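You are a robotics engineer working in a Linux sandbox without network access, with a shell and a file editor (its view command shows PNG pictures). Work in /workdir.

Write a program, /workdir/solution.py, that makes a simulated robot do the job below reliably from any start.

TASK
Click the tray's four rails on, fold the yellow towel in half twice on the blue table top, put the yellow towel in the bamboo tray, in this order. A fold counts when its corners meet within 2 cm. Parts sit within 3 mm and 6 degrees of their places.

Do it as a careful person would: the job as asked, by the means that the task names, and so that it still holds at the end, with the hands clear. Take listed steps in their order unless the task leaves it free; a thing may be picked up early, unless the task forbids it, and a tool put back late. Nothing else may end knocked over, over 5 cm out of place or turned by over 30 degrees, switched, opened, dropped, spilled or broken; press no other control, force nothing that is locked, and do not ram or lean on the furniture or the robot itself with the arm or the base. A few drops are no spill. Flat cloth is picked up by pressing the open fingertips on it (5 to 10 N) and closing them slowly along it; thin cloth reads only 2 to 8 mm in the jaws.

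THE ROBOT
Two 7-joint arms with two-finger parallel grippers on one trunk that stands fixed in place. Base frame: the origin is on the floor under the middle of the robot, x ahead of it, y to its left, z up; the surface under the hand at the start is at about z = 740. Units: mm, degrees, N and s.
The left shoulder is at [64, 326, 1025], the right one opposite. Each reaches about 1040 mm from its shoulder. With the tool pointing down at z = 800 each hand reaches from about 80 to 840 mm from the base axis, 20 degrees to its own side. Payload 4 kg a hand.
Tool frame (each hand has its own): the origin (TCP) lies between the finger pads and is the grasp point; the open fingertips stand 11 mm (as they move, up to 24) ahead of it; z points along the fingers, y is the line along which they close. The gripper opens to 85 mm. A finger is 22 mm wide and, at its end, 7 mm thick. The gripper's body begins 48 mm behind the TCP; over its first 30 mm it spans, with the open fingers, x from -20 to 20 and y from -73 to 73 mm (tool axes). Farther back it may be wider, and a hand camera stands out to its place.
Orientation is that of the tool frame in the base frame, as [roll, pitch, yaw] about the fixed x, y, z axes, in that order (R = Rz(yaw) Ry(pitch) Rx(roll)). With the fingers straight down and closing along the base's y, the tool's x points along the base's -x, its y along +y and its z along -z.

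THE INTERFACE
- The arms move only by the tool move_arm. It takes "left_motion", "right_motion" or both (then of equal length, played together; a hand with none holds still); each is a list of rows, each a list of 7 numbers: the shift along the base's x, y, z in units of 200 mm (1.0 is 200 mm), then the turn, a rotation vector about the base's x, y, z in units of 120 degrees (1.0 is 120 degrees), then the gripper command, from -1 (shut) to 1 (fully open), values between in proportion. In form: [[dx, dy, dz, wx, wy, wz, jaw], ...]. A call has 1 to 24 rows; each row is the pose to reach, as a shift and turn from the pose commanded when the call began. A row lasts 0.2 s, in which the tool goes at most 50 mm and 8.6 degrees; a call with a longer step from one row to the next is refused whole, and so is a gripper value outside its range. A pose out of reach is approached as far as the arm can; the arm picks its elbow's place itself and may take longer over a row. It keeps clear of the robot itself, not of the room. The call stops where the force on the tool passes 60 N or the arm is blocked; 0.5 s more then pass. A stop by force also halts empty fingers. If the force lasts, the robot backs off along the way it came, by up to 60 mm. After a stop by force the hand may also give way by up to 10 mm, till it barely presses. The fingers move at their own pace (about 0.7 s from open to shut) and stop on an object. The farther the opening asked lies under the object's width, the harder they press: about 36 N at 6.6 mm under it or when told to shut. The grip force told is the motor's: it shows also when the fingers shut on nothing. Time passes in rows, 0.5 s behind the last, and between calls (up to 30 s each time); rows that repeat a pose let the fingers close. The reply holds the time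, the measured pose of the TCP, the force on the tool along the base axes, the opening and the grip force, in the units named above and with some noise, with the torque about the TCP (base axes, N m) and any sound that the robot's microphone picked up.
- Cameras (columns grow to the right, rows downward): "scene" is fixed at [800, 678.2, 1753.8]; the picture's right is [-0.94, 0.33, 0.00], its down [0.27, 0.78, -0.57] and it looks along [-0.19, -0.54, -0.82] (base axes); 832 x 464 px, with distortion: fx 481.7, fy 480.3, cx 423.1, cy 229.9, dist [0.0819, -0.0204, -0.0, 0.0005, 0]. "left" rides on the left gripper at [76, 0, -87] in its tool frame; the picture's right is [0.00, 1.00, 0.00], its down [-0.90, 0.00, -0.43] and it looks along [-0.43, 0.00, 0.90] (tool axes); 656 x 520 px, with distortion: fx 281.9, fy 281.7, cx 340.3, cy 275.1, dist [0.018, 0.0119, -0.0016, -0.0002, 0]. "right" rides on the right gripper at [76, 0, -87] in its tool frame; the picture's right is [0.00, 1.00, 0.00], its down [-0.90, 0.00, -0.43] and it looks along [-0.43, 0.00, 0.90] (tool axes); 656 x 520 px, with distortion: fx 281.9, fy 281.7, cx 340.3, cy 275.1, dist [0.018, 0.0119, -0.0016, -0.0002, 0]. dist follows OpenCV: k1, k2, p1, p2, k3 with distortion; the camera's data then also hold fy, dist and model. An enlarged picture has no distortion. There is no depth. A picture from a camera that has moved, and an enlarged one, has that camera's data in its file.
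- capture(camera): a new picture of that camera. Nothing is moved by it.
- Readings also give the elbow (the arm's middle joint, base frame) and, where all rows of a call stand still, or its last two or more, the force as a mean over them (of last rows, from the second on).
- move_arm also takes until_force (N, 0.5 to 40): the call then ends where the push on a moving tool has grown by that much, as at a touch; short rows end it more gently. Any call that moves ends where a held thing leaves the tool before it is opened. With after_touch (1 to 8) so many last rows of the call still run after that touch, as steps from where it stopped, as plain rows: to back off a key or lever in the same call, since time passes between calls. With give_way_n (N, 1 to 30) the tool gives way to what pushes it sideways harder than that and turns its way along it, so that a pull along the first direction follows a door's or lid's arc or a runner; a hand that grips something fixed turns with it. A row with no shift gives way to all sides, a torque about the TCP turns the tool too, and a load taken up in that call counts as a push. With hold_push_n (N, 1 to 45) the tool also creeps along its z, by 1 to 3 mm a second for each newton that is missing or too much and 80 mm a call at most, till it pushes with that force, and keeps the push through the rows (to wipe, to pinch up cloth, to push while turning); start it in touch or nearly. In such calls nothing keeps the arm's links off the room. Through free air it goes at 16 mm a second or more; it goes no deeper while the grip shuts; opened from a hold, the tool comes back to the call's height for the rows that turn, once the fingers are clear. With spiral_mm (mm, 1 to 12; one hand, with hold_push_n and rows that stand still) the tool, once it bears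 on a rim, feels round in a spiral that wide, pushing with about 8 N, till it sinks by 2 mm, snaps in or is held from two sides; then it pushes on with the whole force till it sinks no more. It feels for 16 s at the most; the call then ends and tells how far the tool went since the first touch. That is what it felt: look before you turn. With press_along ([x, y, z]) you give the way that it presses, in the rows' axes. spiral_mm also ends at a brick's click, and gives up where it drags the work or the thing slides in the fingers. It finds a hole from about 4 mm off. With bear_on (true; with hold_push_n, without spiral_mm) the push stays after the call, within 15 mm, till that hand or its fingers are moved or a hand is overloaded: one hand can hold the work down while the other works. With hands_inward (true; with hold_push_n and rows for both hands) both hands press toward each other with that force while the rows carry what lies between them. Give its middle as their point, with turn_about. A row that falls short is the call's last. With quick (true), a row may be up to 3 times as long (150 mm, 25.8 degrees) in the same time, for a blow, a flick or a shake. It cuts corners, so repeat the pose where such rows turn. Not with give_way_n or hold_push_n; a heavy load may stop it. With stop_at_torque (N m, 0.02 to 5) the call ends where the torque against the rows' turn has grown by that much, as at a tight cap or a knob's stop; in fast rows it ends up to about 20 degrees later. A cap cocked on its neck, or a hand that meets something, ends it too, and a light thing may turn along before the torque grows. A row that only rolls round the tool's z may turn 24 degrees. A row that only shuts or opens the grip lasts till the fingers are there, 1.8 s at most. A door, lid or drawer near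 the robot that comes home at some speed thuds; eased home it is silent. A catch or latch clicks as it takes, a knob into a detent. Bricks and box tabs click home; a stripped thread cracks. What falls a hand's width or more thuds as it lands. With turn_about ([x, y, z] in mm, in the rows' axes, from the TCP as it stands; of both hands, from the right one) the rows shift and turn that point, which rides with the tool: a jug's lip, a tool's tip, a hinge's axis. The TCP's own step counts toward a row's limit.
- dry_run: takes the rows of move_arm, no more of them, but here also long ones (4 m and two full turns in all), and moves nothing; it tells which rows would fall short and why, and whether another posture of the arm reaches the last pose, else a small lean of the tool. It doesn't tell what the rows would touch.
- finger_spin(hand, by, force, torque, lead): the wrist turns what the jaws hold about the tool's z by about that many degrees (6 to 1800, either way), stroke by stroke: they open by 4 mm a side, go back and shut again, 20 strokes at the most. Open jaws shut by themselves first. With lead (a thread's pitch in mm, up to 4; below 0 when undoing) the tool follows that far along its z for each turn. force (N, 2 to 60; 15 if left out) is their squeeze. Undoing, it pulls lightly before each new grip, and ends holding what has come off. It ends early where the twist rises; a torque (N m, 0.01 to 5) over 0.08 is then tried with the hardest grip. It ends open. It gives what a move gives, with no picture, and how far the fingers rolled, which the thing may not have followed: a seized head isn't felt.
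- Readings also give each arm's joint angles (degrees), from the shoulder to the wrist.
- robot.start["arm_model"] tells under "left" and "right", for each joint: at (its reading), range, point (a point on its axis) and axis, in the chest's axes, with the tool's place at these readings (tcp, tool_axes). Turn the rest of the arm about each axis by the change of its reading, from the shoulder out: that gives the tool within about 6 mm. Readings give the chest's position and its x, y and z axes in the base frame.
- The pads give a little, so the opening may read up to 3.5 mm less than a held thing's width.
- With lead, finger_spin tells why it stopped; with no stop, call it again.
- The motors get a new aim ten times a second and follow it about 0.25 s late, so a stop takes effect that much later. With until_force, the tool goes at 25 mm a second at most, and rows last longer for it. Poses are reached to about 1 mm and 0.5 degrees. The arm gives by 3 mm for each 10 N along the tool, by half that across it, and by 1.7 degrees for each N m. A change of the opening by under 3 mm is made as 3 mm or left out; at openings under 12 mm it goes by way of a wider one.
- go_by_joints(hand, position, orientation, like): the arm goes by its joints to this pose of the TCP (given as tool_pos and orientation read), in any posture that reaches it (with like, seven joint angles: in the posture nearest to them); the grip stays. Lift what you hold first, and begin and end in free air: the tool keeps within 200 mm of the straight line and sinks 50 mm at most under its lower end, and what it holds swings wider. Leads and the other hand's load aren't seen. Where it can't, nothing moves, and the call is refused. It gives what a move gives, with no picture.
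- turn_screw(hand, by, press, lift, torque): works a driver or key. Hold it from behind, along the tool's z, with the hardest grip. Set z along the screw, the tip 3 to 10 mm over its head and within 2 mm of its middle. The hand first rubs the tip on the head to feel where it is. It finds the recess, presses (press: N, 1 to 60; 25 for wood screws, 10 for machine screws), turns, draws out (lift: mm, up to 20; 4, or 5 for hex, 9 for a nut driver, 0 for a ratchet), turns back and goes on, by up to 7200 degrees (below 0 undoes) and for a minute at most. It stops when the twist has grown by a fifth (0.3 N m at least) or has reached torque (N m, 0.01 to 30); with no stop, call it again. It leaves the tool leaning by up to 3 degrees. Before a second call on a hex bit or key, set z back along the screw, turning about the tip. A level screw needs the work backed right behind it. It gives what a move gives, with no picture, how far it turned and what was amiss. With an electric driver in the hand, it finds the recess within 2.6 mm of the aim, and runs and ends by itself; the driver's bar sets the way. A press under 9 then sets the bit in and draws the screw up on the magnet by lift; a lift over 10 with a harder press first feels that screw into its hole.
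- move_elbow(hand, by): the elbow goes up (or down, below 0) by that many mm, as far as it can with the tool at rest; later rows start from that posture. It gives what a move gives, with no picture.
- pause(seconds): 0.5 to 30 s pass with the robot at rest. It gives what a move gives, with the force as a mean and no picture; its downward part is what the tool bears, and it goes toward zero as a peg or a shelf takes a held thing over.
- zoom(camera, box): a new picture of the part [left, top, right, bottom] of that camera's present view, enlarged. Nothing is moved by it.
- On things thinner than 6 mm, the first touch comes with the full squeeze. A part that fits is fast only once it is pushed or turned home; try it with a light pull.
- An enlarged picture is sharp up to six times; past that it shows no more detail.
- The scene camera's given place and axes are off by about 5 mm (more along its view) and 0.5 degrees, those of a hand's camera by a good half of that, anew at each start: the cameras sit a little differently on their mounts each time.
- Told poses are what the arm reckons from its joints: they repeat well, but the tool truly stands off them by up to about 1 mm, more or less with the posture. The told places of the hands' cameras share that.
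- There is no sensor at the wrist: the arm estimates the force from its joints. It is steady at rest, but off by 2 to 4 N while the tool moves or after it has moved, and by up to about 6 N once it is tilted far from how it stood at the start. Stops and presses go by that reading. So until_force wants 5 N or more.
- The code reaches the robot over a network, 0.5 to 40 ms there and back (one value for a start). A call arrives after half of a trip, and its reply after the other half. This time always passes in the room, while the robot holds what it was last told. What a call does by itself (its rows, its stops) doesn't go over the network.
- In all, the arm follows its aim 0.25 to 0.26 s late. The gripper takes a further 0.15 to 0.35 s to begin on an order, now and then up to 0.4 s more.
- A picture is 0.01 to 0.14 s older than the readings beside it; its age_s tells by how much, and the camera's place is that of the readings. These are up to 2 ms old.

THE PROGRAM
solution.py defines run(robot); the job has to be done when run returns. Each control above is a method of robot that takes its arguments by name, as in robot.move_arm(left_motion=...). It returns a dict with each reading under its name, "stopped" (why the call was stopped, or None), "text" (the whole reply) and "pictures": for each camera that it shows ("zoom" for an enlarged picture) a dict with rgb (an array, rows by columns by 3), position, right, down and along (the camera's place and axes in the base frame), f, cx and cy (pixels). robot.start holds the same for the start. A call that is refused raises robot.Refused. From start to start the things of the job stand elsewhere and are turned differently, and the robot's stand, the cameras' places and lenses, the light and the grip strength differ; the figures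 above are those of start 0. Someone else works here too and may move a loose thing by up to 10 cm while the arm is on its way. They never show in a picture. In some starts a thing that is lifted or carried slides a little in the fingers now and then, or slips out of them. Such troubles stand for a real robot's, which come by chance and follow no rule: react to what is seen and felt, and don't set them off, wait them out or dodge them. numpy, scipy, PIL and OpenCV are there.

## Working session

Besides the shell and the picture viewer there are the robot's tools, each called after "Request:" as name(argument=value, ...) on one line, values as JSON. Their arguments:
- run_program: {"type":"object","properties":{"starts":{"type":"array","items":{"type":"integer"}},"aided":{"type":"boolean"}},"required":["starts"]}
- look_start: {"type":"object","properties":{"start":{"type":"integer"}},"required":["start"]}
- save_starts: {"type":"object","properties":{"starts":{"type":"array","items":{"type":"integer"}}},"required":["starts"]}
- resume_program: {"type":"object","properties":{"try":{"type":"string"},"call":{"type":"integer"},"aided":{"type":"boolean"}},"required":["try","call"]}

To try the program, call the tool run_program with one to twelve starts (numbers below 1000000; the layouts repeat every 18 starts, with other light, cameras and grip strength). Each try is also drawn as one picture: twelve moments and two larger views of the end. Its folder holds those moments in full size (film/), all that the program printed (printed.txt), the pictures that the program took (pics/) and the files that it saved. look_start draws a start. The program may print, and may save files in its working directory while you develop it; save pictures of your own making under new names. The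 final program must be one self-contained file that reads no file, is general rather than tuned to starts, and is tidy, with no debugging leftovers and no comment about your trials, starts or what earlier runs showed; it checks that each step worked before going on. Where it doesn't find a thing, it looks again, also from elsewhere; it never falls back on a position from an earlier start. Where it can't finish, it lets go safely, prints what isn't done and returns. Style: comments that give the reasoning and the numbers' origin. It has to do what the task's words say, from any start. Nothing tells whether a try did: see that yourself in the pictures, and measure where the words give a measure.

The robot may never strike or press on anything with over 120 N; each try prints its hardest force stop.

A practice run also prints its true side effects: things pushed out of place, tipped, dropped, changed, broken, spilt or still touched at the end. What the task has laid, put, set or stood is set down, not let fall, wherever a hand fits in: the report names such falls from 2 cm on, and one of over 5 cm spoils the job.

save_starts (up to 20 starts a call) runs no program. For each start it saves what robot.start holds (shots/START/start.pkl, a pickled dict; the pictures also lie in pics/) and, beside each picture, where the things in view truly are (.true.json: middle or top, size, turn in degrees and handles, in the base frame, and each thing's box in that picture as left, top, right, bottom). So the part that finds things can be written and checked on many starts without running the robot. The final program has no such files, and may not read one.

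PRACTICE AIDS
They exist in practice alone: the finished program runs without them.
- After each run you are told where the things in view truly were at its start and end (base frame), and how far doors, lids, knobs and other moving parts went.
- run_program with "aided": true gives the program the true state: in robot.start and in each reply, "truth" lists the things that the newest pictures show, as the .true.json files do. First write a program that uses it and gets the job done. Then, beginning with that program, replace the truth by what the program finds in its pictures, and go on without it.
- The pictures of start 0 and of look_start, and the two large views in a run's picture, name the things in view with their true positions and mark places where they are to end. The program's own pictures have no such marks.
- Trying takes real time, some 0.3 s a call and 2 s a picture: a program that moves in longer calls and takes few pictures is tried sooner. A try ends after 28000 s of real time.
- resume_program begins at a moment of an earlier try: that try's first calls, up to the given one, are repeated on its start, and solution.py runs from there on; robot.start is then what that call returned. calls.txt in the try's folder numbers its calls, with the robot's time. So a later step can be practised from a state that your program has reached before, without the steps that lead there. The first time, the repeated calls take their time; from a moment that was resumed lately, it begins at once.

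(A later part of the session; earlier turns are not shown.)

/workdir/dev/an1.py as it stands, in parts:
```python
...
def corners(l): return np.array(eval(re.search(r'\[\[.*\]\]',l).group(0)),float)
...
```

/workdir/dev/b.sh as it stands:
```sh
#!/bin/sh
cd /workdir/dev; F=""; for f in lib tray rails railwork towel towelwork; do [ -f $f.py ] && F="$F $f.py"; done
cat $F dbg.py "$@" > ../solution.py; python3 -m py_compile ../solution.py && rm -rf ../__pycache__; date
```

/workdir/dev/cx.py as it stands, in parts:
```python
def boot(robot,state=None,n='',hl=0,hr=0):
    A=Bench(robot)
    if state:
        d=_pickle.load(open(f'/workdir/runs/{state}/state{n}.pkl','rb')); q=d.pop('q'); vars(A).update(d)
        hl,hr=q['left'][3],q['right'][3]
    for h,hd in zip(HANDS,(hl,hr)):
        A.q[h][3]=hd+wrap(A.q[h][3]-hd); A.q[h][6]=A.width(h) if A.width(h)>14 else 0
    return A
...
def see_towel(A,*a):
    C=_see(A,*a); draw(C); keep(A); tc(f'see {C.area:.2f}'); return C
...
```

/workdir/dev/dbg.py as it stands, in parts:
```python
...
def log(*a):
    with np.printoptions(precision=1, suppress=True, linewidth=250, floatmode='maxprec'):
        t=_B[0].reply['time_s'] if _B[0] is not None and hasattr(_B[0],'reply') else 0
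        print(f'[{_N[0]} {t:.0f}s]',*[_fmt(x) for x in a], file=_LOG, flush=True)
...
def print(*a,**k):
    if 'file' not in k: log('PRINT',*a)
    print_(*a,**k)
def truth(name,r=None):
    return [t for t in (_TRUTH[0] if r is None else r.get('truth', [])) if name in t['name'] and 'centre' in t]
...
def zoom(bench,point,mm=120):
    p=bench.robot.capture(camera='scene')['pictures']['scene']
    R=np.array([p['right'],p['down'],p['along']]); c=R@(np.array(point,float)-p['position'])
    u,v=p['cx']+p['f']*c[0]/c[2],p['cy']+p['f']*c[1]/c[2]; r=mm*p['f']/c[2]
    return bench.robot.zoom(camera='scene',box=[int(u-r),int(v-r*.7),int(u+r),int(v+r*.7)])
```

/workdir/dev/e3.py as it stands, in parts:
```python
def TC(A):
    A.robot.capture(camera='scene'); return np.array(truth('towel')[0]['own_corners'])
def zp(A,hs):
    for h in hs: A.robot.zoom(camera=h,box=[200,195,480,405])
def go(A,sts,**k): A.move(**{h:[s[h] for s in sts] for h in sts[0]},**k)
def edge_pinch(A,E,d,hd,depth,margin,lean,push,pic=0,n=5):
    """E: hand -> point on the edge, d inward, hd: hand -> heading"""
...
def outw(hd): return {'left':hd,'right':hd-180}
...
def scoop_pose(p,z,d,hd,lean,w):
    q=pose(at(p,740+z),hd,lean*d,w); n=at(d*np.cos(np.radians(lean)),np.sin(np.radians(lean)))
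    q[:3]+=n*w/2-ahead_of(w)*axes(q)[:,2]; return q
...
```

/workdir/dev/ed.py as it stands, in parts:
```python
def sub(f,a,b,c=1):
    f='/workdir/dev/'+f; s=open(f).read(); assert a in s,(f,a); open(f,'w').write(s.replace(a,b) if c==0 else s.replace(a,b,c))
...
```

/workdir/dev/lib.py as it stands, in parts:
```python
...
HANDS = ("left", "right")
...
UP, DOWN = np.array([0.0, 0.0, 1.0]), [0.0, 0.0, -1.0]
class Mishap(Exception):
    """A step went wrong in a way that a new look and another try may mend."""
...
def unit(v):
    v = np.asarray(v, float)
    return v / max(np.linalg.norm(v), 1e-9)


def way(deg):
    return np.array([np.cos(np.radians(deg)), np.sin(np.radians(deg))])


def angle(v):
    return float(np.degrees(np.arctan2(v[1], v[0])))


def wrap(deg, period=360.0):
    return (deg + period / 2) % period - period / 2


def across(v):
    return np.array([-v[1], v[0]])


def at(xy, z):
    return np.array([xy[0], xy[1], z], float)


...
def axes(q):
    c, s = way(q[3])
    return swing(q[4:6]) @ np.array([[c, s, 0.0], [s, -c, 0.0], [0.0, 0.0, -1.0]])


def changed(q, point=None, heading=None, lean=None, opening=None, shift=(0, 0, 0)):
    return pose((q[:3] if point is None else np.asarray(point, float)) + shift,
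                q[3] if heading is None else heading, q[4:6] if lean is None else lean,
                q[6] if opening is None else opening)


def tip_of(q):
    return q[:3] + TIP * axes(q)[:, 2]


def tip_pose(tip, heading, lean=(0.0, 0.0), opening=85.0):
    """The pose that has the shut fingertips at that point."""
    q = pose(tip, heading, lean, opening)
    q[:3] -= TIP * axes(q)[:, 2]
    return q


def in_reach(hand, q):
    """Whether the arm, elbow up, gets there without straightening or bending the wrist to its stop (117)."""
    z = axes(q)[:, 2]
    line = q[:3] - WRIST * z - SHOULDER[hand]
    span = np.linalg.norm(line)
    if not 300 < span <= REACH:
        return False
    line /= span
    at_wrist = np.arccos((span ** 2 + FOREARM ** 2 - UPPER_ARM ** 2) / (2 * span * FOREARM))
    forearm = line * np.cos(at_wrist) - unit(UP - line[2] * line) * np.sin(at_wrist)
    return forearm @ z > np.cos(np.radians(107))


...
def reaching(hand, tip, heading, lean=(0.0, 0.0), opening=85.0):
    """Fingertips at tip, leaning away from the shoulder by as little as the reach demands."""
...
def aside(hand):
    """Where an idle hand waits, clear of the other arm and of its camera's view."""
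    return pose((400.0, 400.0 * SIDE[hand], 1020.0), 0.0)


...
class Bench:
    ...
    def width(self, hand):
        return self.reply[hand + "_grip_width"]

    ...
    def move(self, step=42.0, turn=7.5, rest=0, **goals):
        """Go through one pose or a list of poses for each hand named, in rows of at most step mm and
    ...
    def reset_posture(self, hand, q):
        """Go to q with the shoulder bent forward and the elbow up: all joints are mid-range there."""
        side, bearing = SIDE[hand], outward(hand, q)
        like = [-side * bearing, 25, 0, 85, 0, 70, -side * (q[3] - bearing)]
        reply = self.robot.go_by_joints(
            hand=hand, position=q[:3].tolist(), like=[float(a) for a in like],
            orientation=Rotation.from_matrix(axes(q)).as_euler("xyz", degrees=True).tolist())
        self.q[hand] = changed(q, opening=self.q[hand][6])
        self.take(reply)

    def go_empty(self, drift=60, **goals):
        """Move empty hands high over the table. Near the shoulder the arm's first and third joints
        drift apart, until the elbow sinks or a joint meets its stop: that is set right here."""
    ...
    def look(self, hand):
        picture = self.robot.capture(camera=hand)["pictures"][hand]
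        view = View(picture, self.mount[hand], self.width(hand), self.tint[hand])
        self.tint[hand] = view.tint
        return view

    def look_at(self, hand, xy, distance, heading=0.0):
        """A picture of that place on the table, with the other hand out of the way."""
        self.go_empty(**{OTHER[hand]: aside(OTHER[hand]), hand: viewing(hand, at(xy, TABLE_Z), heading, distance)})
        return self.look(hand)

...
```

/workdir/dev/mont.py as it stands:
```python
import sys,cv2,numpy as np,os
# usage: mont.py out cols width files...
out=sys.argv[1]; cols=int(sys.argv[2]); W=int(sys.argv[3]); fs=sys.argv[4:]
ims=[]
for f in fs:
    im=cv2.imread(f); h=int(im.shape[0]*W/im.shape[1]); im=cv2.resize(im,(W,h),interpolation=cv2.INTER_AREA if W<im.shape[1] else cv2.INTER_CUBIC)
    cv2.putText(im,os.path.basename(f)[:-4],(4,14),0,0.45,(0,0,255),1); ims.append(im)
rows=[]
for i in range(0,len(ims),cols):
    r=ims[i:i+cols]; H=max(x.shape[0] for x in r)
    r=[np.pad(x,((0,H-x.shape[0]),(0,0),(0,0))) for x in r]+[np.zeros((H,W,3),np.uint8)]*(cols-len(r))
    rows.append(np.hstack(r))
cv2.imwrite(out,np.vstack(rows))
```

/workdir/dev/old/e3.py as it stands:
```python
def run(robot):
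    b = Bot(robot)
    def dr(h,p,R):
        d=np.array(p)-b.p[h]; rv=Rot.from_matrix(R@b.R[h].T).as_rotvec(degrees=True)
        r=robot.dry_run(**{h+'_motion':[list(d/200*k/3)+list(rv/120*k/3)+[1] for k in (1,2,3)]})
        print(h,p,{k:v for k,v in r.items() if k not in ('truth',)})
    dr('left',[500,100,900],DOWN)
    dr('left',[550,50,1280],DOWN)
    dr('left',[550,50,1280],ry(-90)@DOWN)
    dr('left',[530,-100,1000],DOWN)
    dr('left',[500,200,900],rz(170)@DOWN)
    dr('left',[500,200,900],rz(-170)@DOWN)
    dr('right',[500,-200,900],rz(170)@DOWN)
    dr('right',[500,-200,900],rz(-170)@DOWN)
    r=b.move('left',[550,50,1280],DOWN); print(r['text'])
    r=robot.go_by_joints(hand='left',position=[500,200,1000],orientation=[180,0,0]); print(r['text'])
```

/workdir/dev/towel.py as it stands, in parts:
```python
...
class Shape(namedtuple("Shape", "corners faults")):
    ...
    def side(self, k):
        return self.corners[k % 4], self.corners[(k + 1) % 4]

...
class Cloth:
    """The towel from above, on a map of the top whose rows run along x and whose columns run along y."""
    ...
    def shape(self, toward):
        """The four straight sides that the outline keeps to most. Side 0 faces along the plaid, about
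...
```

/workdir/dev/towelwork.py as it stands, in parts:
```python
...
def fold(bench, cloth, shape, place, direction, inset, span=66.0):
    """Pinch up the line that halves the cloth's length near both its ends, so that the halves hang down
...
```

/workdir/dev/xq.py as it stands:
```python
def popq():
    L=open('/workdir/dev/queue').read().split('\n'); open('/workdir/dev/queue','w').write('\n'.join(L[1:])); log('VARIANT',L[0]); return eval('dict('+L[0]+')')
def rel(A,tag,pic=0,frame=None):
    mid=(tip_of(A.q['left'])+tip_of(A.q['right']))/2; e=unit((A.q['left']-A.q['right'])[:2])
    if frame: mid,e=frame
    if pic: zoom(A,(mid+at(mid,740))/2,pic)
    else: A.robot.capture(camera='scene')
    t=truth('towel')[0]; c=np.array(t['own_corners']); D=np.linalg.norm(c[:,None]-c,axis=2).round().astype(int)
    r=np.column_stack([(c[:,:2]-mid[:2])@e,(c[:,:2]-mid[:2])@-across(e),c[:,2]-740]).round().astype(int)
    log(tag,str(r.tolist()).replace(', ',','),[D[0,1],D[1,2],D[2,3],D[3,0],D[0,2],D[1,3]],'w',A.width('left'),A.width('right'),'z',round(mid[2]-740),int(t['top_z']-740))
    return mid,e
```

View /workdir/pics/m.png

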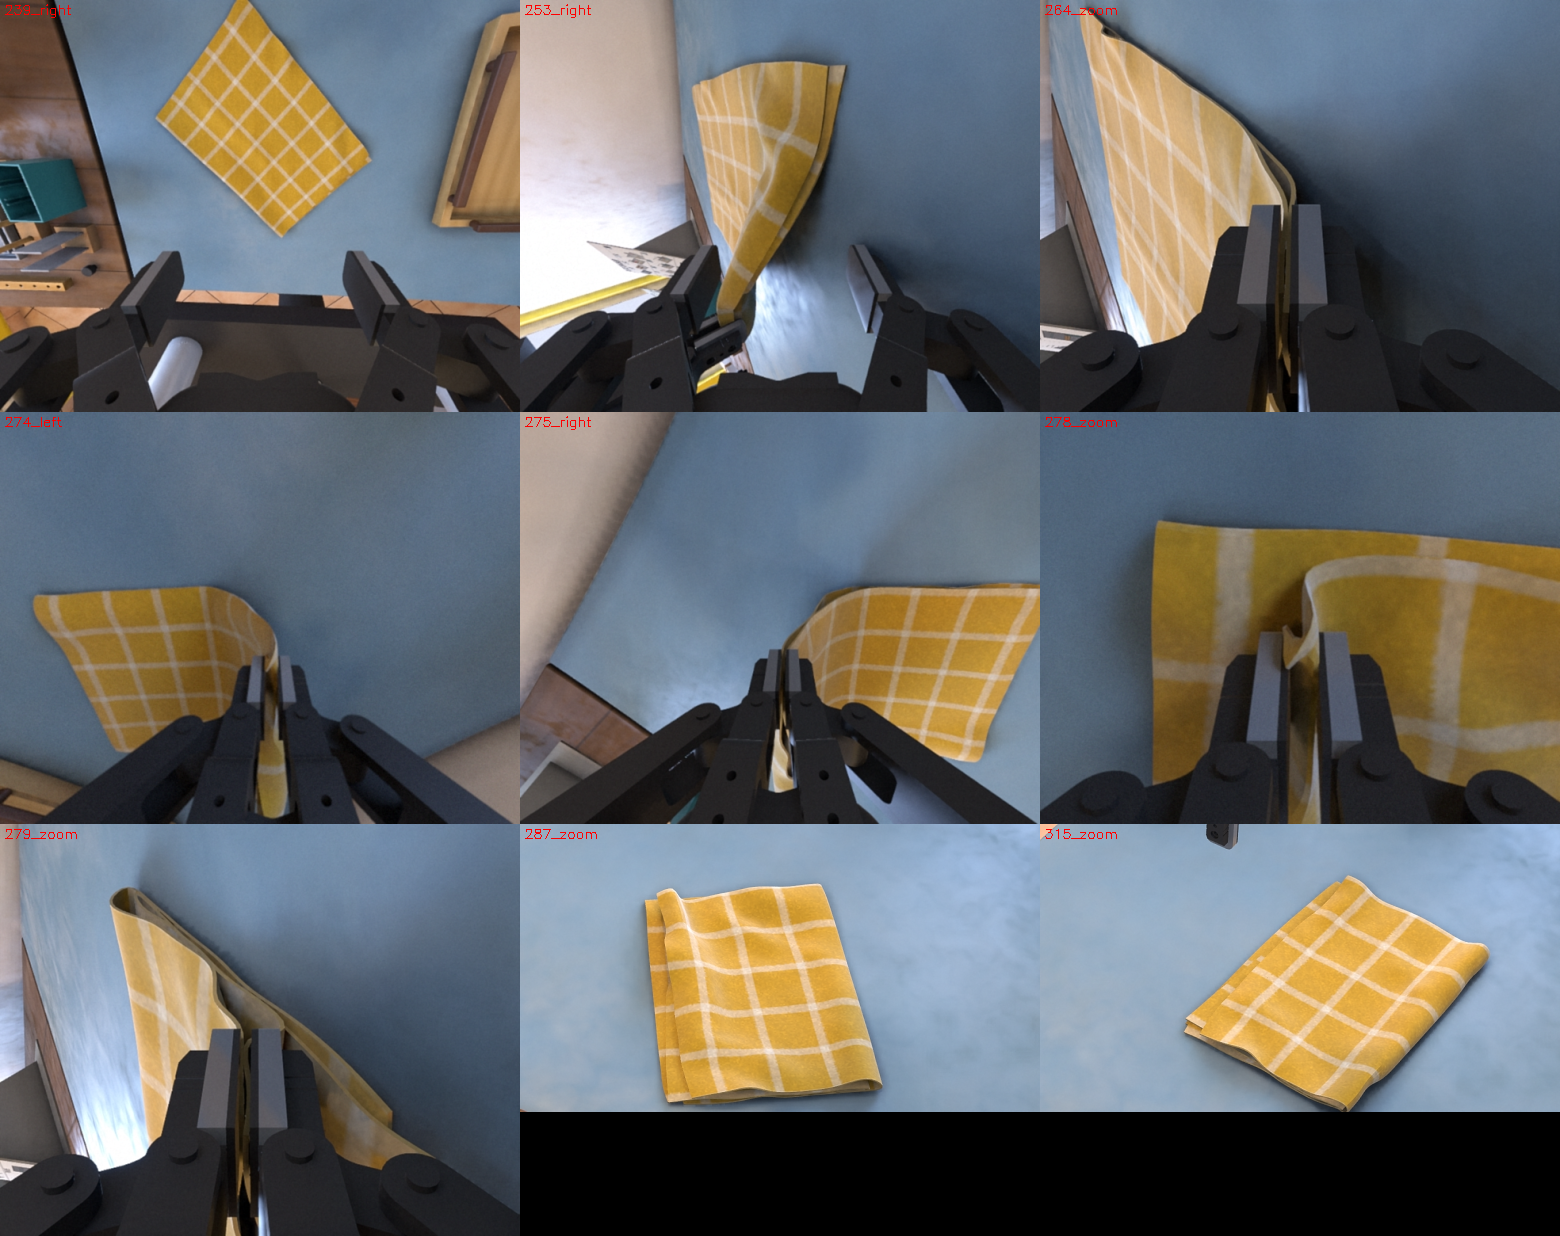

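```bash
cd /workdir/dev; cat > e4.py <<'E'
def nudge(A,moves,push=6,hd=0.):
    """moves: hand -> (xy, shift)"""
    F=lambda h,p,z:reaching(h,at(p,z),hd,opening=0)
    A.go_empty(**{h:F(h,moves[h][0],800) if h in moves else aside(h) for h in HANDS})
    A.move(**{h:F(h,moves[h][0],749) for h in moves})
    A.move(**{h:A.q[h] for h in moves},rest=5,hold_push_n=push,press_along=DOWN)
    A.move(**{h:F(h,moves[h][0]+moves[h][1],tip_of(A.q[h])[2]) for h in moves},step=3,rest=1,hold_push_n=push,press_along=DOWN)
    log('   F',[(np.array(A.reply[h+'_ft_force']),tip_of(A.q[h])[:2]-moves[h][0],tip_of(A.q[h])[2]) for h in moves])
    A.move(**{h:F(h,tip_of(A.q[h]),800) for h in moves})
def loc(A,tag,o,u):
    c=TC(A); r=np.column_stack([(c[:,:2]-o)@u,(c[:,:2]-o)@across(u),c[:,2]-740]); D=np.linalg.norm(c[:,None]-c,axis=2).round().astype(int)
    log(tag,str(r.round().astype(int).tolist()).replace(', ',','),[D[0,1],D[1,2],D[2,3],D[3,0],D[0,2],D[1,3]],'w',A.width('left'),A.width('right'),'top',int(truth('towel')[0]['top_z']-740)); return c
def sfold3(A,S,o=(500,0),H=135,depth=42,al=16,lift=55,LE=58,bite=26,zend=12):
    a,b=S.side(3); e=unit(a-b); d=-across(e); hd=90+wrap(angle(e)-90); z0=1+7*np.sin(np.radians(LE))
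    P=edge_pinch(A,{'left':a-26*e},d,outw(hd),depth,12,2,12,0); loc(A,' pinched',b,d)
    A.move(left=changed(A.q['left'],shift=at(-8*e,lift)),step=12); pa=tip_of(A.q['left'])[:2]
    s0=b+e*((pa-b)@e-90)
    B=lambda p,w,z=z0:scoop_pose(p,z,d,hd-180,LE,w)
    A.move(right=B(s0-40*d,70,80)); A.move(right=B(s0-25*d,70))
    A.move(right=B(s0+(bite+8)*d,70),step=10)
    end=b+al*e+bite*d
    A.move(right=[B(end,50)],step=8); loc(A,' slid',b,d)
    A.move(right=[B(end,w) for w in (40,30,22,14,6,0)],rest=2); A.move(right=B(end,0,20)); c=loc(A,' shut',b,d); A.robot.capture(camera='right')
    if A.width('right')<.5: raise Mishap('missed')
    pb=tip_of(A.q['right'])[:2]; gap=(pa-pb)@e+8; mid=pb+e*gap/2
    held=np.argsort(np.linalg.norm(c[:,:2]-pb,axis=1)); r1=c[held[:2],:2].mean(0)-pb; bite=-(r1@d)/np.sin(np.radians(LE)); al=-(r1@e); log('  bite',bite,al)
    L=313-bite; X=way(H-90); o=np.array(o,float); dd=depth-bite
    def pr(mid,hd,z,lean,back=0.,down=0.,w=0.):
        e=way(hd); d=-across(e)
        return {'left':tip_pose(at(mid+e*gap/2+d*back,740+z-down),hd,(0,0),w),'right':tip_pose(at(mid-e*gap/2,740+z),hd-180,lean*d,w)}
    go(A,[pr(mid+d*25,hd,90,45,dd*.7,dd*.7),pr(mid+d*.4*L,hd,.8*L,20,0,dd),pr(o-70*X,H,L+30,0,0,dd)],step=20,rest=2); loc(A,' swung',o,X); A.robot.capture(camera='right')
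    r=313/2-bite
    go(A,[pr(o+5*X,H,L-5,0,0,dd),pr(o+(L-r+30)*X,H,r-8,0,0,dd)],step=15); c=loc(A,' laid',o,X)
    for h in HANDS: A.robot.capture(camera=h)
    p2=c[held[2:],:2].mean(0); g=p2+(bite+4)*X+(al+gap/2)*way(H); f=g+r*X
    go(A,[pr(f+r*.97*np.cos(np.radians(t))*X,H,r*.97*np.sin(np.radians(t))+4,0,-5*np.cos(np.radians(t)),dd*np.sin(np.radians(t))) for t in (100,130,155)]+[pr(g,H,zend,0,5,2)],step=15); loc(A,' down',p2,X)
    zp(A,HANDS)
    go(A,[pr(g-s*X,H,zend,0,5,2,2*s) for s in (8,16,24)]); loc(A,' open',p2,X); zp(A,HANDS)
    go(A,[pr(g-24*X,H,80,0,5,2,48)],step=15); loc(A,'SFOLD',p2,X); zp(A,HANDS)
    A.move(**{h:changed(A.q[h],shift=(0,0,60),opening=85) for h in HANDS})
E
cat > x9.py <<'E'
def run(robot):
  try:
    A=boot(robot,'051_start71',182); C=Cloth(A,A.look('right')); S=C.shape(0); loc(A,'FLAT',S.corners[0],way(0))
    fold(A,C,S,(600,110),-45,24,53.); C=see_towel(A,360); S=C.shape(-45)
    o,p2=S.side(0); d=unit(p2-o); u=across(d); loc(A,'FOLD1',o,d)
    A.look_at('right',o+30*d+30*u,200)
    nudge(A,{'right':(o+30*d+25*u,-10*d)}); loc(A,'out P1',o,d)
    nudge(A,{'right':(o+30*d+25*u,-10*u)}); loc(A,'hem out P1',o,d)
    nudge(A,{'right':(o+30*d+25*u,10*u)}); loc(A,'hem in P1',o,d)
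    C=see_towel(A,360); S=C.shape(-45)
    sfold3(A,S); A.towel=np.array([560,60.])
    C=see_towel(A,300); S=C.shape(45); log(S.lengths,S.faults); zoom(A,(560,60,745),170)
  except Exception: log('FAILED',_tb.format_exc())
E
./b.sh cx.py xq.py e3.py e4.py x9.py
```

```text
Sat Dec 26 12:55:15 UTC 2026
```

Request:
resume_program(try="051_start71", call=182, aided=true)

```text
start 71: the program ran to its end; ended at 396 s after 56 calls; force stops 0; side effects: glass towel is still touched; picture: runs/058_start71/film.png
truly, at the start (base frame, mm): bamboo tray middle [598.0, -316.0, 758.0], turned 92.0 degrees; long tray rail middle [381.0, 124.0, 747.0], turned 102.0 degrees; long tray rail middle [365.0, 356.0, 747.0], turned -120.0 degrees; short tray rail middle [432.0, 240.0, 753.0], turned -1.0 degrees; short tray rail middle [639.0, 174.0, 747.0], turned -108.0 degrees; yellow towel middle [519.0, -41.0, 760.0], its own corners [[458.0, 59.0, 741.0], [455.0, -84.0, 741.0], [633.0, -103.0, 741.0], [579.0, 87.0, 741.0]], 22% lying open; blue table top top [571.0, -65.0, 740.0], turned 90.0 degrees; bamboo tray top [598.0, -316.0, 748.0], turned -88.0 degrees; cutlery divider middle [411.0, 510.0, 795.0], turned -90.0 degrees; cutlery holder middle [508.0, 510.0, 784.0], turned -90.0 degrees; cutlery divider middle [375.0, 510.0, 795.0], turned -90.0 degrees; divider packing middle [393.0, 510.0, 752.0], turned -90.0 degrees; drain bung middle [313.0, 510.0, 751.0], turned -90.0 degrees; glass prong middle [485.0, 595.0, 801.0], turned -90.0 degrees; glass prong middle [529.0, 595.0, 801.0], turned -90.0 degrees; glass prong middle [441.0, 595.0, 801.0], turned -90.0 degrees
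truly, at the end (base frame, mm): bamboo tray middle [598.0, -316.0, 758.0], turned 92.0 degrees; long tray rail middle [602.0, -422.0, 779.0], turned 92.0 degrees; long tray rail middle [593.0, -210.0, 779.0], turned 92.0 degrees; short tray rail middle [455.0, -322.0, 779.0], turned -88.0 degrees; short tray rail middle [741.0, -311.0, 779.0], turned -88.0 degrees; yellow towel middle [598.0, 101.0, 749.0], its own corners [[546.0, -84.0, 741.0], [553.0, -78.0, 743.0], [786.0, 129.0, 742.0], [781.0, 128.0, 741.0]], 47% lying open; blue table top top [571.0, -65.0, 740.0], turned 90.0 degrees; bamboo tray top [598.0, -316.0, 748.0], turned -88.0 degrees; cutlery divider middle [411.0, 510.0, 795.0], turned -90.0 degrees; cutlery holder middle [508.0, 510.0, 784.0], turned -90.0 degrees; cutlery divider middle [375.0, 510.0, 795.0], turned -90.0 degrees; divider packing middle [393.0, 510.0, 752.0], turned -90.0 degrees
```

```bash
cd /workdir; R=$(ls -d runs/* | tail -1); echo $R; cat $R/log.txt | cut -c1-200; python3 dev/mont.py pics/m.png 3 480 $(ls $R/pics/*zoom.png | tail -7) $(ls $R/pics/*right.png | tail -7| head -5)
```

```text
runs/058_start71
[2 310s] FLAT [[-315,455,1],[-311,4,1],[0,2,1],[-2,455,1]] (451 311 453 313 552 547) w 84.8 85.2 top 7
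[6 318s] < press_down None [677.3  79.1] [412.9  80.4]
[22 353s] see 0.52 [[560,-80,741],[569,-73,742],[789,144,742],[784,143,741]] (11 309 5 316 320 305) 0.50 756
[23 353s] FOLD1 [[-1,7,1],[10,5,2],[319,4,2],[315,7,1]] (11 309 5 316 320 305) w 85.2 85.2 top 16
[29 361s]    F (([0.7 3.1 3.6] [-5.7 -5.7] 741.9))
[31 362s] out P1 [[-11,8,1],[-1,7,2],[309,-3,2],[304,0,1]] (10 311 6 315 321 306) w 85.2 0.00 top 15
[35 367s]    F (([-1.7  2.2  7.3] [ 6.6 -5.1] 741.7))
[37 368s] hem out P1 [[-13,-1,1],[-2,-1,2],[308,-4,2],[303,-2,1]] (11 310 5 316 321 305) w 85.2 0.00 top 15
[41 373s]    F (([ 2.6 -2.1  3.7] [-6.   7.2] 741.6))
[43 374s] hem in P1 [[-12,6,1],[-3,5,2],[308,-5,2],[302,-2,1]] (9 311 6 314 320 305) w 85.2 0.00 top 15
[49 378s] see 0.52 [[553,-88,741],[560,-82,742],[787,130,742],[781,128,741]] (9 311 6 314 320 305) 0.50 755
[52 385s]   pressed ((736.4 [-2.1  1.8 11.3] (0.00 0.00 -0.14)))
[54 388s]  pinched [[-2,8,1],[8,7,2],[319,4,2],[314,6,1]] (10 311 6 316 321 306) w 8.10 85.2 top 19
[56 390s]   REACH (left_joint angles: [43.9, 37.8, 15.4, 101.4, -11.3, 41.6, -156.3] right_joint angles: [1.2, 39.4, -29.3, 144.9, -175.3, 50.2, 115.9] right hand out of reach, approached as far as th
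[56 396s] FAILED Traceback (most recent call last):
  File "solution.py", line 1585, in run
    sfold3(A,S); A.towel=np.array([560,60.])
    ~~~~~~^^^^^
  File "solution.py", line 1553, in sfold3
    A.move(right=B(s0-40*d,70,80)); A.move(right=B(s0-25*d,70))
    ~~~~~~^^^^^^^^^^^^^^^^^^^^^^^^
  File "solution.py", line 310, in move
    raise Mishap("a pose was out of reach")
<run_path>.Mishap: a pose was out of reach
ls: cannot access 'runs/058_start71/pics/*zoom.png': No such file or directory
```

```bash
cd /workdir; cat > dev/an2.py <<'E'
import re,glob,sys,numpy as np
for d in sorted(sum((glob.glob(f'runs/{r}_*') for r in sys.argv[1:]),[])):
    L=open(d+'/log.txt').read().split('\n')
    k=[i for i,l in enumerate(L) if ' SPREAD' in l]; f=[i for i,l in enumerate(L) if ' FOLD1' in l]
    if not k or not f: continue
    g=lambda i:np.array(eval(re.search(r'\[\[.*\]\]',[l for l in L[:i] if '] see ' in l][-1]).group()),float)[:,:2]
    a,b=g(k[0]),g(f[0]); w=[re.search(r' w (\S+ \S+)',l).group(1) for l in L[k[0]:f[0]] if 'pinched' in l and ' w ' in l]
    e=(a[2]-a[1]+a[3]-a[0]); e/=np.linalg.norm(e); sk=(a[1]+a[2]-a[0]-a[3])/2@e
    E=(b[2]-b[1]+b[3]-b[0]); E/=np.linalg.norm(E); U=np.array([E[1],-E[0]])*np.sign(E[1])
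    print(d[5:],'e',round(np.degrees(np.arctan2(e[1],e[0]))),'len',np.linalg.norm(a-np.roll(a,-1,0),axis=1).round(),'skew %.0f'%sk,'| lat %.0f %.0f along %.0f %.0f'%((b[1]-b[0])@E,(b[2]-b[3])@E,(b[1]-b[0])@U,(b[2]-b[3])@U),w)
E
python3 dev/an2.py 044 051 045 046 047 048 049 050; ls runs | cut -d_ -f1 | uniq -c | awk '$1>1' | tr '\n' ' '
```

```text
044_start36 e -3 len [422. 255. 425. 314.] skew 43 | lat 4 7 along 4 39 []
044_start38 e 1 len [447. 310. 452. 314.] skew -5 | lat 7 2 along 8 4 []
044_start39 e 3 len [444. 296. 426. 316.] skew -10 | lat 34 26 along 16 -39 []
044_start41 e -2 len [428. 297. 456. 312.] skew 20 | lat 19 15 along 4 2 []
044_start42 e -2 len [434. 266. 426. 315.] skew 32 | lat 28 24 along 7 -37 []
044_start46 e -6 len [447. 273. 450. 309.] skew 37 | lat 38 44 along 14 31 []
044_start47 e 2 len [450. 310. 446. 313.] skew -8 | lat 1 -4 along 7 19 []
044_start51 e 1 len [453. 307. 391. 312.] skew -21 | lat 40 49 along 19 36 []
051_start58 e 0 len [454. 310. 452. 307.] skew 6 | lat 14 18 along 9 -6 ['3.20 2.40']
051_start59 e 1 len [449. 315. 456. 310.] skew 2 | lat 3 12 along 27 86 ['3.20 3.80']
051_start62 e 0 len [444. 316. 450. 317.] skew 9 | lat 40 40 along 40 -16 ['3.20 11.2']
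051_start64 e -1 len [454. 314. 452. 313.] skew 5 | lat 2 -1 along -12 2 ['2.40 11.2']
051_start66 e 0 len [445. 312. 448. 313.] skew 1 | lat 10 4 along 7 2 ['2.90 2.40']
051_start71 e 0 len [451. 311. 453. 313.] skew 4 | lat 19 15 along 3 -11 ['3.20 2.30']
      2 005       6 023      12 024      10 025      10 028      12 029      12 044      12 051 
```

```bash
cd /workdir/dev; cp towelwork.py old/towelwork_crease.py; cp lib.py old/lib_057.py; cat ed.py; python3 - <<'E'
exec(open('ed.py').read())
# ---- lib
sub('lib.py','''def in_reach(hand, q):''','''def finger_pose(q, toward):
    """Shift a pose so that one open finger's tip stands where the shut tips would, and the other
    finger beside it in that level direction. The tips draw back by 13 mm as the jaws open fully."""
    _, y, z = axes(q).T
    return changed(q, shift=np.sign(y[:2] @ toward) * y * q[6] / 2 + 13 * (q[6] / 85) ** 2 * z)


def in_reach(hand, q):''')
sub('lib.py','''        reply = self.robot.go_by_joints(
            hand=hand, position=q[:3].tolist(), like=[float(a) for a in like],
            orientation=Rotation.from_matrix(axes(q)).as_euler("xyz", degrees=True).tolist())
''','''        try:
            reply = self.robot.go_by_joints(
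                hand=hand, position=q[:3].tolist(), like=[float(a) for a in like],
                orientation=Rotation.from_matrix(axes(q)).as_euler("xyz", degrees=True).tolist())
        except self.robot.Refused:      # the posture stays as it is, which mostly does as well
            self.move(**{hand: changed(q, opening=self.q[hand][6])})
            return
''')
E
sed -n '/def go_empty/,/def grip/p' lib.py; cd ..; for s in 56 57 58 61 68 70; do echo == $s; sed -n '/RAILS DONE/,$p' runs/051_start$s/log.txt | grep -B2 "STOP\|REACH\|Error\|Refused" | head -6 | cut -c1-260; done
```

```text
def sub(f,a,b,c=1):
    f='/workdir/dev/'+f; s=open(f).read(); assert a in s,(f,a); open(f,'w').write(s.replace(a,b) if c==0 else s.replace(a,b,c))
def cut(f,a,b,new):
    f='/workdir/dev/'+f; s=open(f).read(); i=s.index(a); j=s.index(b,i) if b else len(s); open(f,'w').write(s[:i]+new+s[j:])
    def go_empty(self, drift=60, **goals):
        """Move empty hands high over the table. Near the shoulder the arm's first and third joints
        drift apart, until the elbow sinks or a joint meets its stop: that is set right here."""
        for hand, q in goals.items():
            joints = self.reply[hand + "_joint angles"]
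            if abs(joints[2]) > drift or joints[3] < 0:
                self.lift(hand, 950)
                self.reset_posture(hand, pose((520.0, 300.0 * SIDE[hand], 1000.0), 0.0))
        self.move(**goals)

    def grip(self, hand, opening):
== 56
[171 269s] see 0.47 [[591,74,741],[586,-60,747],[753,-148,741],[765,286,741]] (134 189 434 274 275 390) 0.45 792
[175 276s] < press_down None [589.  -37.6] [ 729.7 -146.2]
[177 280s]   REACH (left_joint angles: [57.5, 45.8, 6.8, 68.9, -5.8, 66.2, -102.6] left hand out of reach, approached as far as the arm can: row 3 (row 3: the arm would meet the other arm; short by 4.0 mm and 0.0 degrees) right_joint angles: [15.6, 56.4, -1.0,
[177 282s] PRINT Trying again, because a pose was out of reach
[179 283s]   REACH (left_joint angles: [57.5, 45.7, 6.8, 68.8, -5.7, 66.3, -102.6] left hand out of reach, approached as far as the arm can: row 1 (row 1: the arm would meet the other arm; short by 26.0 mm and 0.0 degrees) right_joint angles: [15.6, 56.4, -1.0
== 57
[145 233s] see 0.50 [[392,343,741],[434,127,743],[606,-36,741],[673,305,741]] (220 237 348 284 435 298) 0.49 778
[149 240s] < press_down None [432.3 149.7] [600.2 -19.5]
[152 246s]   REACH (left_joint angles: [61.3, 47.2, 15.0, 74.6, -12.7, 60.0, -89.3] left hand out of reach, approached as far as the arm can: row 2 (row 2: the arm would meet the other arm; short by 4.0 mm and 0.0 degrees) right_joint angles: [22.1, 58.6, 14.0
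[152 247s] PRINT Trying again, because a pose was out of reach
[154 249s]   REACH (left_joint angles: [61.3, 47.2, 15.0, 74.6, -12.7, 60.0, -89.3] left hand out of reach, approached as far as the arm can: row 1 (row 1: the arm would meet the other arm; short by 32.0 mm and 0.0 degrees) right_joint angles: [22.2, 58.6, 14.
== 58
[199 299s] see 0.21 [[569,58,741],[505,-73,746],[659,-181,741],[694,24,748]] (146 188 208 130 255 212) 0.21 808
[200 299s]   reset left
[201 302s]   STOP stopped in row 14 (left hand): the arm was blocked (arm near the other arm) None
[201 302s]   REACH (left_joint angles: [12.3, 67.0, -54.7, 34.3, 47.1, 94.2, 47.3] left hand out of reach, approached as far as the arm can: row 14 (row 14: the arm would meet the other arm; short by 14.0 mm and 4.0 degrees) right_joint angles: [52.9, 45.8, 30
--
[273 444s] FOLD1 [328.8 208.  319.7 234.5] [10.6  6.6  4.7 10.6] 16.9
== 61
[247 374s] see 0.44 [[392,331,741],[462,131,743],[627,-16,745],[676,304,741]] (212 221 324 285 419 275) 0.43 777
[251 381s] < press_down None [458.7 151.9] [626.4  -1.6]
[254 387s]   REACH (left_joint angles: [62.6, 47.2, 17.6, 75.3, -15.3, 59.8, -90.1] left hand out of reach, approached as far as the arm can: row 2 (row 2: the arm would meet the other arm; short by 4.0 mm and 0.0 degrees) right_joint angles: [21.9, 58.7, 13.4
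[254 389s] PRINT Trying again, because a pose was out of reach
[256 390s]   REACH (left_joint angles: [62.6, 47.1, 17.7, 75.2, -15.3, 59.9, -90.1] left hand out of reach, approached as far as the arm can: row 1 (row 1: the arm would meet the other arm; short by 32.0 mm and 0.0 degrees) right_joint angles: [21.9, 58.8, 13.
== 68
== 70
[150 247s] RAILS DONE
[152 249s] see 0.25 [[663,98,741],[650,-60,741],[835,-84,744],[811,103,741]] (159 187 189 148 250 229) 0.25 806
[153 249s]   REACH (left_joint angles: [11.0, 57.2, -17.0, 44.9, 15.8, 65.3, 55.6] left hand out of reach, approached as far as the arm can: row 12 (row 12: the arm would meet the other arm; short by 22.0 mm and 4.0 degrees) right_joint angles: [27.9, 68.9, -3
--
[158 262s] see 0.25 [[663,98,741],[650,-60,741],[835,-84,744],[811,103,741]] (159 187 189 148 250 229) 0.25 806
[159 262s]   reset right
```

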